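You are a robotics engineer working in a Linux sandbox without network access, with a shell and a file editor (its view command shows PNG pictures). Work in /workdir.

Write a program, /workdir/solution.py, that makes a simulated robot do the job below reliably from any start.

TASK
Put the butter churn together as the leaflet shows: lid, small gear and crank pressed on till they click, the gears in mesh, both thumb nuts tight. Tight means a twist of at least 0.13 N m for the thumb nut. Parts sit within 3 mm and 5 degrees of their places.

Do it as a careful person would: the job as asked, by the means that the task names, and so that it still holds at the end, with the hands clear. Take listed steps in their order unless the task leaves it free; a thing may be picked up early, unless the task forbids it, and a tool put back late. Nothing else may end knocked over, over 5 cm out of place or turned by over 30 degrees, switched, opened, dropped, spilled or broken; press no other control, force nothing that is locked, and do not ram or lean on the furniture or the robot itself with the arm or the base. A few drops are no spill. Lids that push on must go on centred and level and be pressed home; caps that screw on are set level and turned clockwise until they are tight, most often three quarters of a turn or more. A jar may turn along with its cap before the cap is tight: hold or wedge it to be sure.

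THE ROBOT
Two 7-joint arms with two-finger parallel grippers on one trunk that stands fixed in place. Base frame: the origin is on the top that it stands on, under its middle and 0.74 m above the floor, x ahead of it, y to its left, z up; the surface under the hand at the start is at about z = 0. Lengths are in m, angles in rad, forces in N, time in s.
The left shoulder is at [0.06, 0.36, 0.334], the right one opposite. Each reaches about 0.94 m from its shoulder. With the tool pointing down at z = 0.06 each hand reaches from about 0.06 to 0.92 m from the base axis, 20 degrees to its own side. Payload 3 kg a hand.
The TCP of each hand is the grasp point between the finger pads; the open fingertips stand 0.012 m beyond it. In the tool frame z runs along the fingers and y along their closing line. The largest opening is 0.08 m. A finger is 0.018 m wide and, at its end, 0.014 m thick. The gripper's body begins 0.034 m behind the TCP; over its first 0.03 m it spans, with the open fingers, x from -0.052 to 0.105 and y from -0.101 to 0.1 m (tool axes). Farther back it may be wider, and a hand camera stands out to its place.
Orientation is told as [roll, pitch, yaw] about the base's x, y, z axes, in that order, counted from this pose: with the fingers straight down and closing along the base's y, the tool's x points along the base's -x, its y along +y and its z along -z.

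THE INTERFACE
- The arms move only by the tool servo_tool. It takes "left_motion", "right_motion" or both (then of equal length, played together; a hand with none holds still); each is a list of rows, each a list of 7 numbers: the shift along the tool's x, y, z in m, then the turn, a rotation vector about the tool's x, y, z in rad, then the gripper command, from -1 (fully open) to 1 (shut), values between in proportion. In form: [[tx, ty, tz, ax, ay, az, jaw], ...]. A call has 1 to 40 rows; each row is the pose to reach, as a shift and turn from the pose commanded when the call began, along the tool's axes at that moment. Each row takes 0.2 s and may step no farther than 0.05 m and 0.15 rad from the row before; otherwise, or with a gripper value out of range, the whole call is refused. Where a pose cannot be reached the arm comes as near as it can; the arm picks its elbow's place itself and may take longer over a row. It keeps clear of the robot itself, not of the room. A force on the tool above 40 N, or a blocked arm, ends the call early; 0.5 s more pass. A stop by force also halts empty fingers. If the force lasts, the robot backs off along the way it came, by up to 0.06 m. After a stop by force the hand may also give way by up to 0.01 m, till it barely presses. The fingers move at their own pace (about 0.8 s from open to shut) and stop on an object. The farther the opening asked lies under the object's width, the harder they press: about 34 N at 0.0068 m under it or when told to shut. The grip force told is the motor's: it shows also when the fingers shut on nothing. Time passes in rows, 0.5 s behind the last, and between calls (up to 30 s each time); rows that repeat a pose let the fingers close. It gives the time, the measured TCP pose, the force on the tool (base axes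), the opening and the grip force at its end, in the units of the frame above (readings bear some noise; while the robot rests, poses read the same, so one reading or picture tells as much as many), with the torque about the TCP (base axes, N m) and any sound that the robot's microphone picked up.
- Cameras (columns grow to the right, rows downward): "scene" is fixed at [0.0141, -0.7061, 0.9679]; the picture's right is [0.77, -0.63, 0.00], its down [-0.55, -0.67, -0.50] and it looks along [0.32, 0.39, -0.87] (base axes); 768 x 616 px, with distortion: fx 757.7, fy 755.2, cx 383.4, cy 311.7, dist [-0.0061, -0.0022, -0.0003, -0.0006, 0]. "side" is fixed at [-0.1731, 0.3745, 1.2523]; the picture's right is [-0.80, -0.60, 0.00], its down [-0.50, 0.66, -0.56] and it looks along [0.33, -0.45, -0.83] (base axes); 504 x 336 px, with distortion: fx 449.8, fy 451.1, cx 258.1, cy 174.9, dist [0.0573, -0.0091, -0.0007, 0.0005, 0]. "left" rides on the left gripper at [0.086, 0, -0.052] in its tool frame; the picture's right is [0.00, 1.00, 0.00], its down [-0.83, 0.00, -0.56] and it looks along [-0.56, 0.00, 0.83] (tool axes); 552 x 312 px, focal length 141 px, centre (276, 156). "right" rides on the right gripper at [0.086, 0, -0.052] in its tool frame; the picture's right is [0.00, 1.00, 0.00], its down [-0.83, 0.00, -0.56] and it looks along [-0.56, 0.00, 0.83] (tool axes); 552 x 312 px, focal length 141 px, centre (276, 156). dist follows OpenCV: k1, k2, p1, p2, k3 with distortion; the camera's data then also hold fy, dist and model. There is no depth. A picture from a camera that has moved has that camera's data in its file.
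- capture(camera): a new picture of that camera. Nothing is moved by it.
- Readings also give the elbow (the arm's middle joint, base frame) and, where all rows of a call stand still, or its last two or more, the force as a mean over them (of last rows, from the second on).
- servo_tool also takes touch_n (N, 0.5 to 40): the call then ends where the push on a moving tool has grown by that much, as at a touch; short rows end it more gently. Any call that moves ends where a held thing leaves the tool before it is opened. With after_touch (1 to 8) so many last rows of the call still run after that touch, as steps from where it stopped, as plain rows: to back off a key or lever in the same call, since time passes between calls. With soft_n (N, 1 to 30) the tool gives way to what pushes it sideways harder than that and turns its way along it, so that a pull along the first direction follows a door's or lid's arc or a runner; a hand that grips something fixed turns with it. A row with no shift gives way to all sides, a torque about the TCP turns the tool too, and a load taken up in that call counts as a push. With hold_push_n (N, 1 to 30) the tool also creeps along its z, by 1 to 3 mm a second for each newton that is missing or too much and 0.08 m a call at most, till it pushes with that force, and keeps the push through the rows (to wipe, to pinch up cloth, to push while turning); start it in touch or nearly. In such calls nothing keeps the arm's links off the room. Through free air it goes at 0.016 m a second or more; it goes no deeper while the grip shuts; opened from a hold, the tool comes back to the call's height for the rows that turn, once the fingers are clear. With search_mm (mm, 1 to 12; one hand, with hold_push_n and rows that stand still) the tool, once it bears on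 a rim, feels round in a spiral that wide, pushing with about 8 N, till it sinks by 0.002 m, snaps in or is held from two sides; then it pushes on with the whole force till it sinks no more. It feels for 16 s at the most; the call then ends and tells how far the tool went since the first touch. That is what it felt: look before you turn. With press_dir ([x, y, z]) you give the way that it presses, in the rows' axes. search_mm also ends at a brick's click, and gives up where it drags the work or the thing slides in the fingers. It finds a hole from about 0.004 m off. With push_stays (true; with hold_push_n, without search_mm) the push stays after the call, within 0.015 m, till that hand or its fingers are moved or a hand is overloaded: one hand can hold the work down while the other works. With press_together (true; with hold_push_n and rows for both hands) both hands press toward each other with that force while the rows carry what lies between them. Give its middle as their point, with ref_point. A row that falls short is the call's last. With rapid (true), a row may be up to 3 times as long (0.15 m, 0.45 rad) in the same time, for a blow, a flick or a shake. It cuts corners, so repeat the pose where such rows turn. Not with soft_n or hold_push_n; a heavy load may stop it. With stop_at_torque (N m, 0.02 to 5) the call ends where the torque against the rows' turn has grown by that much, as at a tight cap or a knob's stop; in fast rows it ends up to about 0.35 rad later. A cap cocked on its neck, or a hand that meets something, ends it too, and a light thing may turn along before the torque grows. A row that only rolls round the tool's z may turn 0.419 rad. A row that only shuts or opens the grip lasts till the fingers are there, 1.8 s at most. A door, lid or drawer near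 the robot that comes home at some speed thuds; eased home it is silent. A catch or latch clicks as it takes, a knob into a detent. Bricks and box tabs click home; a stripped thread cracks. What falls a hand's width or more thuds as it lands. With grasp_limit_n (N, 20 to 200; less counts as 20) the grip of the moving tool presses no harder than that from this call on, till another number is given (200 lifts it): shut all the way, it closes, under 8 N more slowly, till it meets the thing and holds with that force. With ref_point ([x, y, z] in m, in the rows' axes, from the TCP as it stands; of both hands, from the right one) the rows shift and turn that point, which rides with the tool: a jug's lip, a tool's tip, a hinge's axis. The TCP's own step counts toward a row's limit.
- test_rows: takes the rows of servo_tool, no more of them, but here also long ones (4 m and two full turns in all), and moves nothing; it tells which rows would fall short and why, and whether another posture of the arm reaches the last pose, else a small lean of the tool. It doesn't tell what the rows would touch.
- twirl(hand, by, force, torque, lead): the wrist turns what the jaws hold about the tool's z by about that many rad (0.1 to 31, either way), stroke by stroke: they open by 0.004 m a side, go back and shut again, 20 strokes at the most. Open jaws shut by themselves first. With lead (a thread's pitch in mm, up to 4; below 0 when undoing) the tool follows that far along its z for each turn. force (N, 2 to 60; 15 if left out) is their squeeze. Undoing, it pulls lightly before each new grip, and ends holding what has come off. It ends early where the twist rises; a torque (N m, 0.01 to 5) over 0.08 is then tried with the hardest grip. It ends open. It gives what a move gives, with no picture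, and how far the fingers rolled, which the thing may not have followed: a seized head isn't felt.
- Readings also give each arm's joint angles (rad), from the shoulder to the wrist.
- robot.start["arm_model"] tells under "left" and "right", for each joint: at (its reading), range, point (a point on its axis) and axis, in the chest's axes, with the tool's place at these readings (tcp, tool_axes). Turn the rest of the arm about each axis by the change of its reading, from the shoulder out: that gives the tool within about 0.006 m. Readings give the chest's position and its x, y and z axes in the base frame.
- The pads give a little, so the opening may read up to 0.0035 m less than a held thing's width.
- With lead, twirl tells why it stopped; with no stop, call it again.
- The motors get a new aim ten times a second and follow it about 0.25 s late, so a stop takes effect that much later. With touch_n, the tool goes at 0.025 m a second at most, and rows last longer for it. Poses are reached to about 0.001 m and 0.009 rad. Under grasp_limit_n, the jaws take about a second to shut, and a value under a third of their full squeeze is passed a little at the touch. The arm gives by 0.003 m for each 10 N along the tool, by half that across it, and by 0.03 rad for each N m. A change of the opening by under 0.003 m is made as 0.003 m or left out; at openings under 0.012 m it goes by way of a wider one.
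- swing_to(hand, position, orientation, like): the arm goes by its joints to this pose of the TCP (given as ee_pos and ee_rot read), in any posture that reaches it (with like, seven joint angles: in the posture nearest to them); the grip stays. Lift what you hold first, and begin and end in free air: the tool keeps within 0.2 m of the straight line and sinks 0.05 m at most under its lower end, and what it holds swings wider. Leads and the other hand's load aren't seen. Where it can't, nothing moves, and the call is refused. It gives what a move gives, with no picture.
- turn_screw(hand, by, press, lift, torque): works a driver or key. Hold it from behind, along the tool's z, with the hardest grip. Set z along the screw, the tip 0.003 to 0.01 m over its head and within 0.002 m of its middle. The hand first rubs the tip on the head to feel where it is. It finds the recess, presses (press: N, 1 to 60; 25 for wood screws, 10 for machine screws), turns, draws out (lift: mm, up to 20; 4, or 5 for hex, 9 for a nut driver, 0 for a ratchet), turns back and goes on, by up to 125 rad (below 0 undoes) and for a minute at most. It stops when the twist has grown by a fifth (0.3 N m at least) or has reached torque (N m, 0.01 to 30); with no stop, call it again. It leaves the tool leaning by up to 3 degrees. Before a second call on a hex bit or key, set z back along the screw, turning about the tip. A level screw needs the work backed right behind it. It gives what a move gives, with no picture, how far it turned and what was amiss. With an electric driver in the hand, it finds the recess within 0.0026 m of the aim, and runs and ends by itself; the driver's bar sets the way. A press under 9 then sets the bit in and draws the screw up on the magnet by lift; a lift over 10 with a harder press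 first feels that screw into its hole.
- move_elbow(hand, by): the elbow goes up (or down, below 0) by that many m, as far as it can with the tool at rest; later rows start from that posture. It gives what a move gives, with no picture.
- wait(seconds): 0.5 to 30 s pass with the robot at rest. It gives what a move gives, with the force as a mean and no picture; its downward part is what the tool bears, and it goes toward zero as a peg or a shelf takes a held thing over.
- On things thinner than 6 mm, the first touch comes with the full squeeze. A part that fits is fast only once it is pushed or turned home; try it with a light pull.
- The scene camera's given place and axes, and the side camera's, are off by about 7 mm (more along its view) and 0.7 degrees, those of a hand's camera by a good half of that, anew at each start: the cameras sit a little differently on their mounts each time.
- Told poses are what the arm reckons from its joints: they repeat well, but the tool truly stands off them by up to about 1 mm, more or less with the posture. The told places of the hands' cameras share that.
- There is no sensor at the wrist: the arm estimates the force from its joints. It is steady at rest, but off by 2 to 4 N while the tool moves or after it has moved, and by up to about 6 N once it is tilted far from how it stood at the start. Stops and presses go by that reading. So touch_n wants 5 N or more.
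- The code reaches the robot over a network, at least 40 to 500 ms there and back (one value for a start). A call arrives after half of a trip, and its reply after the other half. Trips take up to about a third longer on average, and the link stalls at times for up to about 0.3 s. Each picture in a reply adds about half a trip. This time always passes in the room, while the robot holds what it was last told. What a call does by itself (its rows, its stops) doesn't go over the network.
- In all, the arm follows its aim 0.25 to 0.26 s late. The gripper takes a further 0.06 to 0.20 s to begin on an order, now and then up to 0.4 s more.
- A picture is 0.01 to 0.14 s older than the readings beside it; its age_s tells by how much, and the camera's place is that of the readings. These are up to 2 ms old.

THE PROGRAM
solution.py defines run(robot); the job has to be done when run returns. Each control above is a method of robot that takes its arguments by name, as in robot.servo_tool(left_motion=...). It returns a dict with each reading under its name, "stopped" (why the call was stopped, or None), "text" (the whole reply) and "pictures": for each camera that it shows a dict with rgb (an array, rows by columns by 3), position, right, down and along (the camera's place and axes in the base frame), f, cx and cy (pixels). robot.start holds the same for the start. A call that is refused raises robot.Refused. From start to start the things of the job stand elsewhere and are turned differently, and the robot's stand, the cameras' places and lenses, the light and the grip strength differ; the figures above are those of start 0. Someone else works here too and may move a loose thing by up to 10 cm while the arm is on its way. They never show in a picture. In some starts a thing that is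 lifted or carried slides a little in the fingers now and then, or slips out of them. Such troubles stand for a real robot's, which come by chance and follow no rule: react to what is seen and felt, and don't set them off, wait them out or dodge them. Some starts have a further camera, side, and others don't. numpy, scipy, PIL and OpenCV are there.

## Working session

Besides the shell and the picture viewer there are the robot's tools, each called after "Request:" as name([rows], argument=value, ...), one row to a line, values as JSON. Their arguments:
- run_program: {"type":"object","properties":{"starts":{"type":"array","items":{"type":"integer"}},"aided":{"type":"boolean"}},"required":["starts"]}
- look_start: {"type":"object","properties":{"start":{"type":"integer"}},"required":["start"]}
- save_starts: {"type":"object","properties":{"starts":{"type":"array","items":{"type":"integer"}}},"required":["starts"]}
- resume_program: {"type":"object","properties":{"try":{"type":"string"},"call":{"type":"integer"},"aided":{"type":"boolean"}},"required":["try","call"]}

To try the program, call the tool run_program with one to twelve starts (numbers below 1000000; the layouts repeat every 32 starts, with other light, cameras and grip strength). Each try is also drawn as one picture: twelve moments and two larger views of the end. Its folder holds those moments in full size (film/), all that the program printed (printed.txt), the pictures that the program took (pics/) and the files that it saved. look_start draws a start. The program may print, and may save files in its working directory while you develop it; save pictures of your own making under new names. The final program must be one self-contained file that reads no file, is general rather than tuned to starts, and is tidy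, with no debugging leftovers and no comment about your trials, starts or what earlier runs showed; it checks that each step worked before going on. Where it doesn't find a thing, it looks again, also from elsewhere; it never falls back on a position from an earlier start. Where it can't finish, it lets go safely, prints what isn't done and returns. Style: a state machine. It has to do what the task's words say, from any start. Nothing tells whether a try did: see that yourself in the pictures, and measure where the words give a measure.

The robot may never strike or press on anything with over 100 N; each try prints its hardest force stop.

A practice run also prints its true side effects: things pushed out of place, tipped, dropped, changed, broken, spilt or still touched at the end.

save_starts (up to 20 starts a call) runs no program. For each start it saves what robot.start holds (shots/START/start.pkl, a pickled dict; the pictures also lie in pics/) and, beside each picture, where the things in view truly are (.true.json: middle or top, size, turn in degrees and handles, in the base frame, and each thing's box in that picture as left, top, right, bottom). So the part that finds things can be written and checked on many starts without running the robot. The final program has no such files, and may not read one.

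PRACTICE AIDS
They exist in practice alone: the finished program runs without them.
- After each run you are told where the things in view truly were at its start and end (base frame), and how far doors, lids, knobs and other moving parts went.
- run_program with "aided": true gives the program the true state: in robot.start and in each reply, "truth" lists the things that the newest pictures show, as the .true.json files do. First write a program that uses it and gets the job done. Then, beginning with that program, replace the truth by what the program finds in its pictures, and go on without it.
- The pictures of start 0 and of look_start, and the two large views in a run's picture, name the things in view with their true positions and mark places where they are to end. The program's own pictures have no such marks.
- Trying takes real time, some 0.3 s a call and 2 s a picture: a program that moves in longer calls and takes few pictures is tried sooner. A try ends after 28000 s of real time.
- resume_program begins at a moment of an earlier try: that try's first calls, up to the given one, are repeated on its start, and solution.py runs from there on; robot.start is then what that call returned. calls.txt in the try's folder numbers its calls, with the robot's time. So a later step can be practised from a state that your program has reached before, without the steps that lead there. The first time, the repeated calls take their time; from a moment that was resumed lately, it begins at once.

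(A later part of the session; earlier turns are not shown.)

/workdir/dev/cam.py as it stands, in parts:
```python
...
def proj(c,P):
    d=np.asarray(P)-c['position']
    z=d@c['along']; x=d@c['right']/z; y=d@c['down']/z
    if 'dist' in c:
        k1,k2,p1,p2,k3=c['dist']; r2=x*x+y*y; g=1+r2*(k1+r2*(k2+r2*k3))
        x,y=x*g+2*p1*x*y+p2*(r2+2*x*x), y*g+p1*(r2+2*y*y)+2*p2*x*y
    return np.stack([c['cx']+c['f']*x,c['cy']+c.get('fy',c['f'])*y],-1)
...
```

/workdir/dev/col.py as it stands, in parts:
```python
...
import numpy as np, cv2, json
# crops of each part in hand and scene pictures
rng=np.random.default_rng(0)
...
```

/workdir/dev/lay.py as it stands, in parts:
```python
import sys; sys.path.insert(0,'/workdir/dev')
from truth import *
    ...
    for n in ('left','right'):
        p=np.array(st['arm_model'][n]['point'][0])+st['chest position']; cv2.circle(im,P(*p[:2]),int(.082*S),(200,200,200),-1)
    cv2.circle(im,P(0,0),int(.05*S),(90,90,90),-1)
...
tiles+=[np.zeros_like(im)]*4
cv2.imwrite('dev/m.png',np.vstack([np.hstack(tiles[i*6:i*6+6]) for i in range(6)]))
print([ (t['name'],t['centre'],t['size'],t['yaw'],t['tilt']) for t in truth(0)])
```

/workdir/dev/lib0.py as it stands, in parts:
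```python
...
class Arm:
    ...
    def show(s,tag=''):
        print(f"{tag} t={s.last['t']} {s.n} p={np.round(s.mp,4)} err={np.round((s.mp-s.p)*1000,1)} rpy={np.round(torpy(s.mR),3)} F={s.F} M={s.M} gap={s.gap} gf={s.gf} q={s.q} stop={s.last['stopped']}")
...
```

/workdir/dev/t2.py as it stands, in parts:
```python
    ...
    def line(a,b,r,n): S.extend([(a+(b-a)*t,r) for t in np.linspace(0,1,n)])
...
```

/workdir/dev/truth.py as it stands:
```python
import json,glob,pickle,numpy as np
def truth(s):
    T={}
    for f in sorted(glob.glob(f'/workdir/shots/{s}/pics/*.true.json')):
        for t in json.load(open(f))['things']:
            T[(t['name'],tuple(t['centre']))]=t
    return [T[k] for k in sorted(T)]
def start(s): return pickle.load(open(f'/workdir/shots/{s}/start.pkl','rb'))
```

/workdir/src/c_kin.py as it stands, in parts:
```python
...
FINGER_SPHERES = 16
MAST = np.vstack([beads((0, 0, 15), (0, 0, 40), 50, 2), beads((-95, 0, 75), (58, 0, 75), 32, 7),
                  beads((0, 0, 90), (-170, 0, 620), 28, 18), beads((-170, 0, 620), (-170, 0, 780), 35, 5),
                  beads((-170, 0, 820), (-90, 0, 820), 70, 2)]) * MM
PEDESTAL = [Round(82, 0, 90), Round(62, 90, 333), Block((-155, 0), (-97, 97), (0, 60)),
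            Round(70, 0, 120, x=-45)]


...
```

```bash
cd /workdir && cat > dev/tab.py <<'EOF'
import sys; sys.path.insert(0,'/workdir/dev')
from truth import *; from cam import proj
import cv2
def tones(rgb):
    l=np.log(cv2.GaussianBlur(rgb.astype(np.float32),(0,0),0.6)+8)
    t=np.dstack([l[...,0]-l[...,2], l[...,1]-(l[...,0]+l[...,2])/2, l.mean(2)])
    ok=t[(t[...,2]>np.log(60))&(rgb.max(2)<250)]
    seed=np.percentile(ok[:,0],8)
    ref=np.median(ok[ok[:,0]<seed+0.12],0)
    return t-ref,ref
tiles=[]
res=0.01
X,Y=np.meshgrid(np.arange(1.3,-0.7,-res),np.arange(1.2,-1.3,-res),indexing='ij')
P=np.dstack([X,Y,0*X])
for s in range(32):
    st=start(s); tot=np.zeros(X.shape); im=np.zeros(X.shape+(3,),np.uint8); refs=[]
    for n,c in st['pictures'].items():
        c={k:(np.array(v) if isinstance(v,list) else v) for k,v in c.items()}
        t,ref=tones(c['rgb']); refs.append(ref.round(2).tolist())
        m=((t[...,0]<0.16)&(abs(t[...,1])<0.05)&(t[...,2]>-0.7)).astype(np.float32)
        uv=(proj(c,P)-0.5).astype(np.float32); d=(P-c['position'])@c['along']
        v=cv2.remap(m,uv[...,0],uv[...,1],cv2.INTER_LINEAR)*(d>0.05)*(np.linalg.norm(P-c['position'],axis=2)<4*c['position'][2])>0.5
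        tot+=v
        im[v]+=np.array({'scene':(120,0,0),'side':(120,0,0),'left':(0,200,0),'right':(0,0,200)}[n],np.uint8)
    m=cv2.morphologyEx((tot>0).astype(np.uint8),cv2.MORPH_OPEN,np.ones((5,5),np.uint8))
    n,lab,stt,_=cv2.connectedComponentsWithStats(m); k=1+stt[1:,4].argmax()
    pts=np.argwhere(lab==k)[:,::-1]; r=cv2.minAreaRect(pts.astype(np.float32))
    cv2.polylines(im,[cv2.boxPoints(r).astype(int)],True,(255,255,255))
    for x,y in ((0,0),(.06,.36),(.06,-.36)): cv2.circle(im,(int((1.2-y)/res),int((1.3-x)/res)),6,(0,255,255))
    cv2.putText(im,f'{s} {max(r[1]):.0f}x{min(r[1]):.0f} {r[2]:.0f}',(3,12),0,0.4,(255,255,255))
    tiles.append(im); print(s,refs)
cv2.imwrite('dev/m.png',np.vstack([np.hstack(tiles[i*8:i*8+8]) for i in range(4)]))
EOF
python dev/tab.py | head -12
```

```text
0 [[-0.20000000298023224, 0.009999999776482582, 5.03000020980835], [-0.17000000178813934, 0.019999999552965164, 5.039999961853027], [-0.18000000715255737, 0.009999999776482582, 4.960000038146973], [-0.23000000417232513, 0.019999999552965164, 4.989999771118164]]
1 [[-0.1599999964237213, 0.019999999552965164, 5.039999961853027], [-0.15000000596046448, 0.019999999552965164, 4.929999828338623], [-0.15000000596046448, 0.019999999552965164, 4.940000057220459], [-0.25, 0.029999999329447746, 4.949999809265137]]
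2 [[-0.12999999523162842, 0.03999999910593033, 4.949999809265137], [-0.15000000596046448, 0.029999999329447746, 5.0], [-0.10999999940395355, 0.03999999910593033, 4.840000152587891], [-0.2199999988079071, 0.05000000074505806, 4.829999923706055]]
3 [[-0.10999999940395355, 0.029999999329447746, 4.880000114440918], [-0.1899999976158142, 0.03999999910593033, 5.150000095367432], [-0.15000000596046448, 0.029999999329447746, 4.980000019073486], [-0.20999999344348907, 0.03999999910593033, 4.889999866485596]]
4 [[-0.11999999731779099, 0.009999999776482582, 4.929999828338623], [-0.10000000149011612, 0.009999999776482582, 5.039999961853027], [-0.10999999940395355, 0.029999999329447746, 4.949999809265137], [-0.11999999731779099, 0.019999999552965164, 4.900000095367432]]
5 [[0.03999999910593033, 0.009999999776482582, 4.739999771118164], [-0.20000000298023224, 0.029999999329447746, 4.769999980926514], [-0.15000000596046448, 0.05000000074505806, 4.730000019073486], [-0.20999999344348907, 0.03999999910593033, 4.71999979019165]]
6 [[-0.11999999731779099, 0.019999999552965164, 4.690000057220459], [-0.20000000298023224, 0.03999999910593033, 4.630000114440918], [-0.10000000149011612, 0.05000000074505806, 4.769999980926514], [-0.20000000298023224, 0.03999999910593033, 4.650000095367432]]
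7 [[-0.1599999964237213, 0.03999999910593033, 4.900000095367432], [-0.1899999976158142, 0.019999999552965164, 5.059999942779541], [-0.10000000149011612, -0.0, 4.96999979019165], [-0.23000000417232513, 0.03999999910593033, 4.96999979019165]]
8 [[-0.12999999523162842, 0.019999999552965164, 5.079999923706055], [-0.17000000178813934, 0.029999999329447746, 5.110000133514404], [-0.15000000596046448, 0.029999999329447746, 5.039999961853027], [-0.18000000715255737, 0.029999999329447746, 5.099999904632568]]
9 [[-0.2800000011920929, 0.009999999776482582, 4.960000038146973], [-0.30000001192092896, 0.03999999910593033, 5.010000228881836], [-0.1899999976158142, 0.03999999910593033, 4.920000076293945], [-0.2199999988079071, 0.019999999552965164, 5.070000171661377]]
10 [[-0.20000000298023224, 0.029999999329447746, 4.980000019073486], [-0.12999999523162842, 0.019999999552965164, 4.880000114440918], [-0.17000000178813934, 0.029999999329447746, 4.880000114440918], [-0.029999999329447746, 0.0, 4.96999979019165]]
11 [[-0.11999999731779099, 0.019999999552965164, 4.769999980926514], [-0.18000000715255737, 0.029999999329447746, 4.920000076293945], [-0.11999999731779099, 0.019999999552965164, 4.650000095367432], [-0.14000000059604645, 0.019999999552965164, 4.78000020980835]]Exception ignored on flushing sys.stdout:
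BrokenPipeError: [Errno 32] Broken pipe
```

```bash
cd /workdir && python dev/tab.py > /tmp/o.txt; python -c "
import sys; sys.path.insert(0,'dev')
from truth import *
for s in (0,5,12):
    c=start(s)['pictures']['scene']; print(c['rgb'].shape,c['rgb'].dtype,c['rgb'][500:503,400:402].reshape(-1,3), c.keys())
"
```

```text
(616, 768, 3) uint8 [[156 171 185]
 [157 172 186]
 [156 171 185]
 [156 171 184]
 [156 171 186]
 [155 170 184]] dict_keys(['position', 'right', 'down', 'along', 'f', 'cx', 'cy', 'fy', 'dist', 'model', 'age_s', 'rgb'])
(616, 768, 3) uint8 [[147 141 136]
 [147 140 137]
 [145 138 135]
 [145 140 136]
 [145 140 137]
 [144 139 135]] dict_keys(['position', 'right', 'down', 'along', 'f', 'cx', 'cy', 'fy', 'dist', 'model', 'age_s', 'rgb'])
(616, 768, 3) uint8 [[103 124 136]
 [105 124 137]
 [106 127 140]
 [104 127 138]
 [108 128 141]
 [108 128 140]] dict_keys(['position', 'right', 'down', 'along', 'f', 'cx', 'cy', 'fy', 'dist', 'model', 'age_s', 'rgb'])
```

View /workdir/dev/m.png

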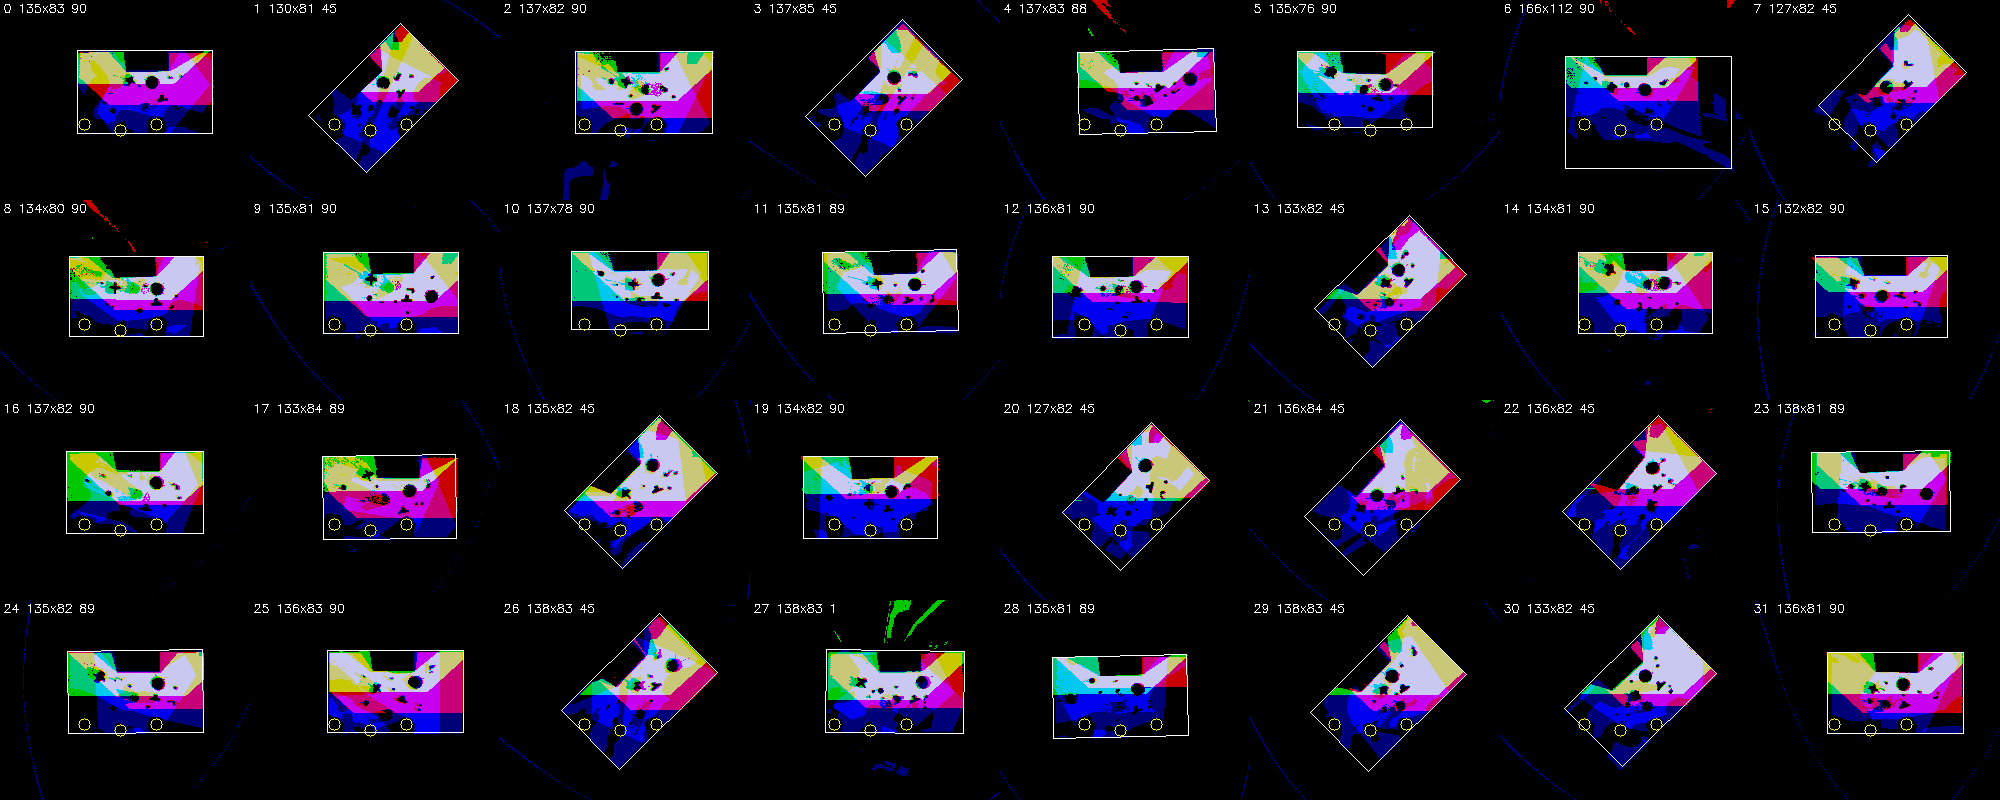

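```bash
cd /workdir && cat > dev/tab2.py <<'EOF'
import sys; sys.path.insert(0,'/workdir/dev')
from truth import *; from cam import proj
import cv2
exec(open('dev/tab.py').read().split("tiles=[]")[0].split('import cv2')[1])
res=0.01
X,Y=np.meshgrid(np.arange(1.3,-0.7,-res),np.arange(1.2,-1.3,-res),indexing='ij')
P=np.dstack([X,Y,0*X]); tiles=[]
for s in (0,2,4,5,8,9,10,12,14,16,17,19,23,24,25,27,28,31):
    st=start(s); tot=np.zeros(X.shape); C={}
    for n,c in st['pictures'].items():
        c=C[n]={k:(np.array(v) if isinstance(v,list) else v) for k,v in c.items()}
        if n not in ('left','right'): continue
        t,ref=tones(c['rgb'])
        m=((t[...,0]<0.16)&(abs(t[...,1])<0.05)&(t[...,2]>-0.7)).astype(np.float32)
        uv=(proj(c,P)-0.5).astype(np.float32); d=(P-c['position'])@c['along']
        tot+=cv2.remap(m,uv[...,0],uv[...,1],cv2.INTER_LINEAR)*(d>0.05)*(np.linalg.norm(P-c['position'],axis=2)<4*c['position'][2])>0.5
    m=cv2.morphologyEx((tot>0).astype(np.uint8),cv2.MORPH_OPEN,np.ones((5,5),np.uint8))>0
    m&=X<0.9
    xf=np.percentile(X[m],99); yl=np.percentile(Y[m],99.3)
    c=C['left']
    a,b=np.meshgrid(np.arange(0.5,-0.2,-0.002),np.arange(0.35,-0.15,-0.002))
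    Q=np.dstack([0*a+xf+0.05,yl+a,b]); uv=(proj(c,Q)-0.5).astype(np.float32)
    im=cv2.remap(c['rgb'],uv[...,0],uv[...,1],cv2.INTER_CUBIC)[:,:,::-1].copy()
    for k in range(5): cv2.line(im,(250-50*k,170),(250-50*k,180),(0,0,255))
    cv2.putText(im,f'{s} {xf:.2f} {yl:.2f}',(3,12),0,0.4,(0,0,255)); tiles.append(im[:250,:350])
tiles+=[0*tiles[0]]*2
cv2.imwrite('dev/m.png',np.vstack([np.hstack(tiles[i*5:i*5+5]) for i in range(4)]))
EOF
python dev/tab2.py && echo ok
```

```text
ok
```

View /workdir/dev/m.png

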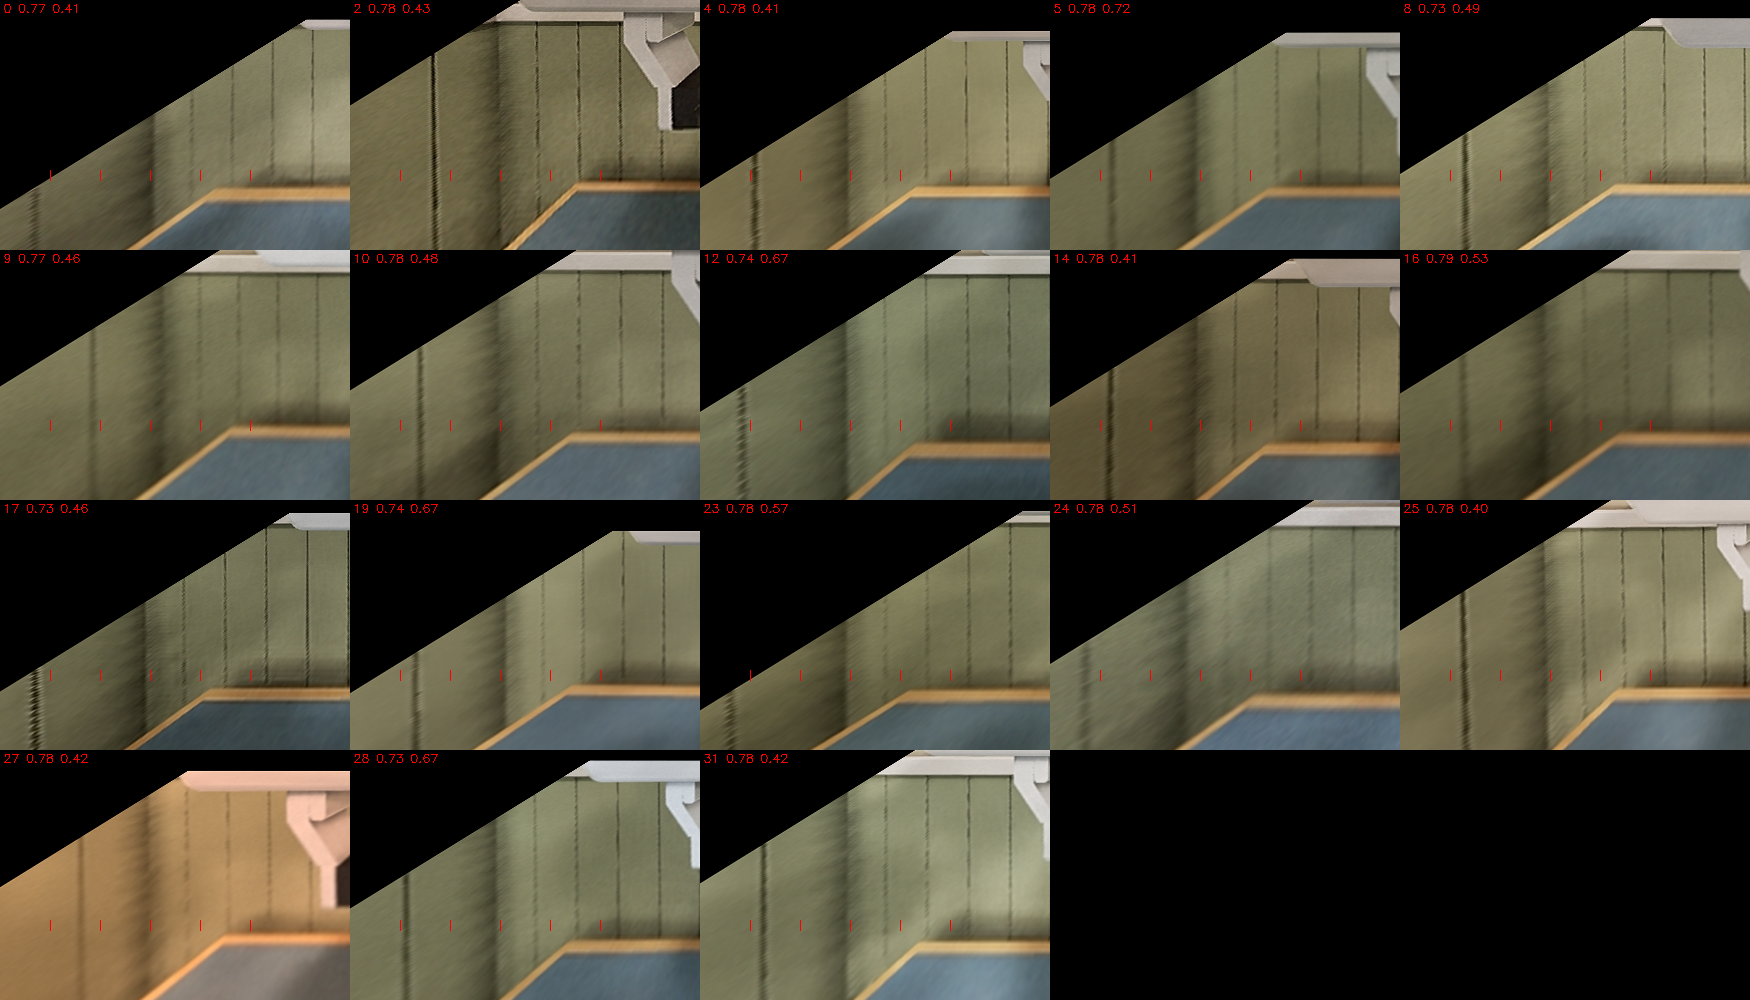

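```bash
cd /workdir && cp -r src /tmp/src_old && cat > src/a_head.py <<'EOF'
"""Puts the butter churn together with two arms, from what their cameras show.

Lengths are in metres, angles in radians, poses are 4 x 4 matrices in the base frame.
The tables of shapes are written in millimetres.
"""
from dataclasses import dataclass, replace
from enum import Enum, auto

import cv2
import numpy as np
from scipy.optimize import least_squares
from scipy.sparse.csgraph import dijkstra
from scipy.spatial.distance import cdist
from scipy.spatial.transform import Rotation

MM = 1e-3
DEG = np.pi / 180


class Trouble(Exception):
    """A step did not work out; the state machine decides what to do about it."""


# ---------------------------------------------------------------- poses

def shift(x=0.0, y=0.0, z=0.0):
    pose = np.eye(4)
    pose[:3, 3] = x, y, z
    return pose


def turn(x=0.0, y=0.0, z=0.0):
    pose = np.eye(4)
    pose[:3, :3] = cv2.Rodrigues(np.array([x, y, z], float))[0]
    return pose


def inverse(pose):
    return np.linalg.inv(pose)


def apply(pose, points):
    return np.asarray(points) @ pose[:3, :3].T + pose[:3, 3]


def rotvec(pose):
    return Rotation.from_matrix(pose[..., :3, :3]).as_rotvec()


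def heading(pose):
    return np.arctan2(pose[1, 0], pose[0, 0])


def wrap(angle):
    return (angle + np.pi) % (2 * np.pi) - np.pi


def length(vectors):
    return np.linalg.norm(vectors, axis=-1)


def unit(vectors):
    return vectors / np.maximum(length(vectors), 1e-12)[..., None]


def grid(*axes):
    return np.stack(np.meshgrid(*axes, indexing="ij"), -1).reshape(-1, len(axes))


def beads(start, end, radius, count):
    """A row of spheres (x, y, z, radius)."""
    return np.c_[np.linspace(start, end, count), np.full(count, radius)]


DOWN = turn(y=np.pi)
ROUND = np.arange(0, 360, 15) * DEG


def pointing(x, y, z, yaw, lean=0.0):
    """The tool's pose, fingers down; a lean above zero raises the hand's camera."""
    return shift(x, y, z) @ turn(z=yaw) @ turn(y=lean) @ DOWN


EOF
cat > src/b_shapes.py <<'EOF'
# ---------------------------------------------------------------- shapes

def _outside(*excess):
    """Signed distance from how far a point exceeds each of a solid's bounds."""
    excess = np.stack(excess)
    return np.sqrt((np.maximum(excess, 0) ** 2).sum(0)) + np.minimum(excess.max(0), 0)


def _slab(origin, rays, low, high):
    """Where rays enter and leave the space between two bounds."""
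    rays = np.where(np.abs(rays) < 1e-9, 1e-9, rays)
    first, second = (low - origin) / rays, (high - origin) / rays
    return np.minimum(first, second), np.maximum(first, second)


def _line(start, end, step):
    """Points along an edge, each with the edge's direction."""
    start, end = np.asarray(start), np.asarray(end)
    count = int(length(end - start) / step) + 1
    shares = (np.arange(count)[:, None] + 0.5) / count
    return np.c_[start + shares * (end - start), np.tile(unit(end - start), (count, 1))]


class Round:
    """An upright cylinder. Its edges that show are named by b(ottom), s(ides) and t(op)."""

    def __init__(self, radius, bottom, top, colour=None, edges="bst", x=0.0, y=0.0):
        self.radius, self.colour, self.edges = radius * MM, colour, edges
        self.middle = np.array([x, y]) * MM
        self.low = np.r_[self.middle - self.radius, bottom * MM]
        self.high = np.r_[self.middle + self.radius, top * MM]

    def distance(self, p):
        return _outside(length(p[..., :2] - self.middle) - self.radius,
                        np.maximum(self.low[2] - p[..., 2], p[..., 2] - self.high[2]))

    def hit(self, origin, rays):
        start = origin[:2] - self.middle
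        speed = (rays[:, :2] ** 2).sum(1) + 1e-12
        nearest = -(rays[:, :2] @ start) / speed
        half = nearest ** 2 - (start @ start - self.radius ** 2) / speed
        enter, leave = _slab(origin[2], rays[:, 2], self.low[2], self.high[2])
        enter = np.maximum(enter, nearest - np.sqrt(np.abs(half)))
        leave = np.minimum(leave, nearest + np.sqrt(np.abs(half)))
        return np.where((half > 0) & (enter < leave) & (enter > 0), enter, np.inf)

    def outline(self, eye, step):
        angles = np.linspace(0, 2 * np.pi, int(2 * np.pi * self.radius / step) + 4, endpoint=False)
        cos, sin = np.cos(angles), np.sin(angles)
        ring = self.middle + self.radius * np.c_[cos, sin]
        rows = [np.c_[ring, 0 * cos + z, -sin, cos, 0 * cos]
                for z, name in ((self.low[2], "b"), (self.high[2], "t")) if name in self.edges]
        x, y = eye[:2] - self.middle
        if "s" in self.edges and np.hypot(x, y) > self.radius:
            for angle in np.arctan2(y, x) + np.array([-1, 1]) * np.arccos(self.radius / np.hypot(x, y)):
                foot = self.middle + self.radius * np.array([np.cos(angle), np.sin(angle)])
                rows.append(_line([*foot, self.low[2]], [*foot, self.high[2]], step))
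        return rows


class Block:
    """A box along its part's axes. Its edges that show are named as a cylinder's."""

    def __init__(self, xs, ys, zs, colour=None, edges="bst"):
        self.low, self.high = np.array([xs, ys, zs]).T * MM
        self.colour, self.edges = colour, edges

    def distance(self, p):
        return _outside(*np.moveaxis(np.maximum(self.low - p, p - self.high), -1, 0))

    def hit(self, origin, rays):
        enter, leave = _slab(origin, rays, self.low, self.high)
        enter = enter.max(1)
        return np.where((enter < leave.min(1)) & (enter > 0), enter, np.inf)

    def outline(self, eye, step):
        (x0, y0, z0), (x1, y1, z1) = self.low, self.high
        corners = [(x0, y0), (x1, y0), (x1, y1), (x0, y1)]
        return [_line(start, end, step) for a, b in zip(corners, corners[1:] + corners[:1])
                for name, start, end in (("b", (*a, z0), (*b, z0)), ("s", (*a, z0), (*a, z1)),
                                         ("t", (*a, z1), (*b, z1))) if name in self.edges]


class Balls:
    """A set of spheres (x, y, z, radius)."""

    def __init__(self, spheres):
        self.centres, self.radii = spheres[:, :3], spheres[:, 3]
        self.low = (self.centres - self.radii[:, None]).min(0)
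        self.high = (self.centres + self.radii[:, None]).max(0)

    def distance(self, p):
        return (cdist(p, self.centres) - self.radii).min(1)

    def hit(self, origin, rays):
        offsets = self.centres - origin
        nearest = rays @ offsets.T
        half = nearest ** 2 - (offsets ** 2).sum(1) + self.radii ** 2
        enter = nearest - np.sqrt(np.abs(half))
        return np.where((half > 0) & (enter > 0), enter, np.inf).min(1)


class Shape:
    """Solids that move together."""

    def __init__(self, *solids):
        self.solids = solids
        self.bounds = Block(*np.c_[np.min([s.low for s in solids], 0), np.max([s.high for s in solids], 0)] / MM)

    def distance(self, pose, points, limit=np.inf):
        """How far the points are from it; beyond the limit, a lower bound will do."""
        local = apply(inverse(pose), points)
        distances = self.bounds.distance(local)
        near = distances < limit
        if near.any():
            distances[near] = np.min([solid.distance(local[near]) for solid in self.solids], 0)
        return distances

    def hit(self, pose, origin, rays):
        """How far rays of unit length go before they meet it."""
        origin, rays = apply(inverse(pose), origin), rays @ pose[:3, :3]
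        return np.min([solid.hit(origin, rays) for solid in self.solids], 0)

    def spheres(self):
        """Spheres that cover it roughly."""
        size = self.bounds.high - self.bounds.low
        counts = np.ceil(size / max(0.02, size.max() / 5))
        centres = self.bounds.low + (grid(*map(np.arange, counts)) + 0.5) * size / counts
        radius = 0.6 * (size / counts).max()
        centres = centres[self.distance(np.eye(4), centres) < radius]
        return np.c_[centres, np.full(len(centres), radius)]


# ---------------------------------------------------------------- the parts and their places

@dataclass
class Grip:
    """Where the middle of the pads goes, and the closing line; without one, any way round the part's axis."""
    point: tuple
    width: float
    across: tuple = None
    fits: bool = True


class Kind(Shape):
    """A part: its solids, its grips, and the poses in which it can lie on the table (upright first)."""

    def __init__(self, name, solids, grips=(), rests=(np.eye(4),), symmetry=0):
        super().__init__(*solids)
        self.name, self.grips, self.rests = name, grips, rests
        self.symmetry = symmetry


def _post(radius, bottom, top, colour, edges="bst", ys=0.0):
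    return [Round(radius, bottom, top, colour, edges, x, ys) for x in (-42, 42)]


LEAFLET = Kind("leaflet", [Block((-210, 210), (-3, 3), (0, 328), "pale"), Block((-210, 210), (0, 70), (60, 290))],
               rests=[shift(y=-0.0965) @ turn(x=-36 * DEG)], symmetry=1)
JAR = Kind("jar", [Round(58, 0, 125, "glass"), Round(54, 8, 125, edges="t")])
PADDLE = Kind("paddle", [Block((-51.5, 51.5), (-3, 3), (0, 62), "wood"), Block((-3, 3), (-51.5, 51.5), (0, 62), "wood"),
                         Round(4, 62, 148, "steel", "st")],
              [Grip((0, 0, 133), 8)], symmetry=4)
LID = Kind("lid", [Round(61, 8, 13, "pale", "t"), Round(54, 0, 8, edges=""), Round(11.5, 13, 24, "brass"),
                   Round(8, 13, 25, "brass", y=36), Round(3, 25, 44, "steel", "st", y=36), *_post(3, 13, 68, "steel", "st")],
           [Grip((0, 0, 21.7), 23)], symmetry=1)
SMALL_GEAR = Kind("small gear", [Round(12.5, 0, 8, "brass"), Round(7.5, 8, 16, "brass"), Round(4.2, 8, 16, edges="t")],
                  [Grip((0, 0, 16), 15)])
LARGE_GEAR = Kind("large gear", [Round(24.5, 0, 8, "red"), Round(9, 8, 20, "red", "s"), Round(9, 20, 48, "steel"),
                                 Round(5, 48, 57, "steel")],
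                  [Grip((0, 0, 39), 18)])
SLEEVE = Kind("sleeve", [Round(8, 0, 32, "black"), Round(4, 0, 32, edges="t")], [Grip((0, 0, 29), 15.8)])
BRIDGE = Kind("bridge", [Block((-54, 54), (-11, 11), (0, 9), "green"), Block((-16, 16), (11, 52), (0, 9), "green"),
                         Round(12.5, 0, 9, edges="t", y=36), Round(9.5, 0, 9, edges="t", y=36), *_post(6, 0, 9, None, "t")],
              [Grip((0, 20.5, 8.7), 63, (0, 1, 0)), Grip((0, 26, 8.7), 32, (1, 0, 0))], symmetry=1)
NUT = Kind("thumb nut", [Round(12.4, 0, 13, "brass"), Round(3.3, 0, 13, edges="t")], [Grip((0, 0, 10.2), 24.5)])
CRANK = Kind("crank", [Round(9.5, 0, 16, "steel"), Block((0, 64), (-7, 7), (0, 4), "steel"),
                       Round(6.5, 4, 18, "wood", "s", 57.5), Round(10.5, 18, 37, "wood", "s", 57.5)],
             [Grip((0, 0, 10.7), 19, (0, 1, 0)), Grip((57.5, 0, 28), 21.6, (1, 0, 0), fits=False)],
             rests=[np.eye(4), shift(z=0.0094) @ turn(x=81 * DEG), shift(z=0.0094) @ turn(x=-81 * DEG)], symmetry=1)


@dataclass
class Step:
    """A step of the leaflet: the part's foot in the churn's frame, and its height where the part first meets the churn."""
    kind: Kind
    seat: tuple
    entry: float
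    clicks: bool = False

    def pose(self):
        return shift(*np.array(self.seat) * MM)


STEPS = [Step(PADDLE, (0, 0, 8), 125), Step(LID, (0, 0, 117), 156, True), Step(SMALL_GEAR, (0, 0, 143), 156, True),
         Step(LARGE_GEAR, (0, 36, 142), 161), Step(SLEEVE, (42, 0, 130), 185), Step(SLEEVE, (-42, 0, 130), 185),
         Step(BRIDGE, (0, 0, 162), 199), Step(NUT, (42, 0, 171), 185), Step(NUT, (-42, 0, 171), 185),
         Step(CRANK, (0, 36, 190), 199, True)]


@dataclass(eq=False)
class Thing:
    """A shape at a place, and the room that the arms leave round it."""
    kind: Shape
    pose: np.ndarray
    margin: float = 0.006

    @property
    def upright(self):
        return self.pose[2, 2] > 0.99


EOF
python - <<'EOF'
s=open('/workdir/src/c_kin.py').read()
s=s.replace('''MAST = np.vstack([beads((0, 0, 15), (0, 0, 40), 50, 2), beads((-95, 0, 75), (58, 0, 75), 32, 7),
                  beads((0, 0, 90), (-170, 0, 620), 28, 18), beads((-170, 0, 620), (-170, 0, 780), 35, 5),
                  beads((-170, 0, 820), (-90, 0, 820), 70, 2)]) * MM
PEDESTAL = [Round(82, 0, 90), Round(62, 90, 333), Block((-155, 0), (-97, 97), (0, 60)),
            Round(70, 0, 120, x=-45)]
''','''PAD_MIDDLE = 4.8 * MM
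MAST = Shape(Balls(MM * np.vstack([
    beads((0, 0, 15), (0, 0, 40), 50, 2), beads((-95, 0, 75), (58, 0, 75), 32, 7), beads((0, 0, 90), (-170, 0, 620), 28, 18),
    beads((-170, 0, 620), (-170, 0, 780), 35, 5), beads((-170, 0, 820), (-90, 0, 820), 70, 2)])))
PEDESTAL = Shape(Round(82, 0, 90), Round(62, 90, 333), Block((-155, 0), (-97, 97), (0, 60)), Round(70, 0, 120, x=-45))
''')
s=s.lstrip('\n')
open('/workdir/src/c_kin.py','w').write(s.rstrip('\n')+'\n\n\n')
EOF
head -30 src/c_kin.py; python -c "
import sys; sys.path.insert(0,'dev')
from truth import *
st=start(0); print(st['arm_model']['left']); print(st.keys())"; grep -h "stopped in" runs/01[34]_start28/printed.txt | cut -c150-700 | sort | uniq | head
```

```text
# ---------------------------------------------------------------- the robot's body

def hand_spheres(opening):
    """Spheres that fill the gripper, in the tool's frame; the fingers come first."""
    half = opening / MM / 2
    fingers = [beads((-3, side * (half + y), z), (3, side * (half + y), z), radius, 2)
               for side in (-1, 1) for y, z, radius in ((7, 5, 7), (8, -5, 7), (14, -16, 9), (16, -27, 9))]
    body = [beads((x, -91, -44), (x, 91, -44), 10, 14) for x in (-11, 11)]
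    body += [beads((0, -77, -62), (0, 77, -62), 26, 7), beads((0, -72, -82), (0, 72, -82), 31, 5),
             beads((-34, 0, -63), (-34, 0, -85), 21, 2), beads((93, 0, -63), (93, 0, -63), 27, 1),
             beads((40, 0, -98), (68, 0, -80), 14, 2), beads((-58, 0, -125), (-58, 0, -125), 33, 1),
             beads((0, 0, -135), (0, 0, -240), 50, 4)]
    return np.vstack(fingers + body) * MM


FINGER_SPHERES = 16
PAD_MIDDLE = 4.8 * MM
MAST = Shape(Balls(MM * np.vstack([
    beads((0, 0, 15), (0, 0, 40), 50, 2), beads((-95, 0, 75), (58, 0, 75), 32, 7), beads((0, 0, 90), (-170, 0, 620), 28, 18),
    beads((-170, 0, 620), (-170, 0, 780), 35, 5), beads((-170, 0, 820), (-90, 0, 820), 70, 2)])))
PEDESTAL = Shape(Round(82, 0, 90), Round(62, 90, 333), Block((-155, 0), (-97, 97), (0, 60)), Round(70, 0, 120, x=-45))


class Chain:
    """Forward and inverse kinematics of one arm, for many postures at once."""

    def __init__(self, model, chest):
        self.rest = np.array(model["at"])
        self.axes = unit(np.array(model["axis"]))
        self.points = np.array(model["point"]) + chest
{'at': [0.57788, 0.55152, 0.07016, 1.37253, -0.03962, 1.21911, 0.65083], 'range': [[-2.86234, 2.86234], [-1.72788, 1.72788], [-2.86234, 2.86234], [0.10472, 3.03687], [-2.86234, 2.86234], [-0.57596, 3.12414], [-3.64774, 2.07694]], 'point': [[0.06, 0.36, 0.0], [0.06, 0.36, 0.0], [0.1987, 0.2695, 0.2692], [0.2543, 0.2264, 0.2261], [0.5655, -0.0067, 0.1711], [0.5655, -0.0067, 0.1711], [0.6355, -0.0601, 0.0641]], 'axis': [[0.0, 0.0, -1.0], [0.5462, 0.8376, 0.0], [-0.4389, 0.2862, -0.8517], [0.595, 0.8029, -0.0368], [-0.7466, 0.569, 0.3447], [0.6063, 0.7953, 0.0003], [-0.0001, -0.0004, 1.0]], 'slides': [False, False, False, False, False, False, False], 'tcp': [0.6355, -0.06, -0.0359], 'tool_axes':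 [[-1.0, 0.0005, -0.0001], [0.0005, 1.0, 0.0004], [0.0001, 0.0004, -1.0]]}
dict_keys(['stopped', 'text', 't', 'left_ee_pos', 'left_ee_rot', 'left_wrist_force', 'left_moment', 'left_finger_gap', 'left_grip_force', 'left_joint angles', 'left_elbow', 'right_ee_pos', 'right_ee_rot', 'right_wrist_force', 'right_moment', 'right_finger_gap', 'right_grip_force', 'right_joint angles', 'right_elbow', 'chest position', 'chest axes', 'pictures', 'arm_model'])
N | stopped in row 6 (left hand): the torque grew by the amount asked; the commanded pose is now the measured one
ardest at 40 N | stopped in row 5 (left hand): the force on the tool changed by as much as was asked; the commanded pose now lies on the row's line, as far along as the tool got
t at 40 N | stopped in row 5 (left hand): the force on the tool changed by as much as was asked; the commanded pose now lies on the row's line, as far along as the tool got
```

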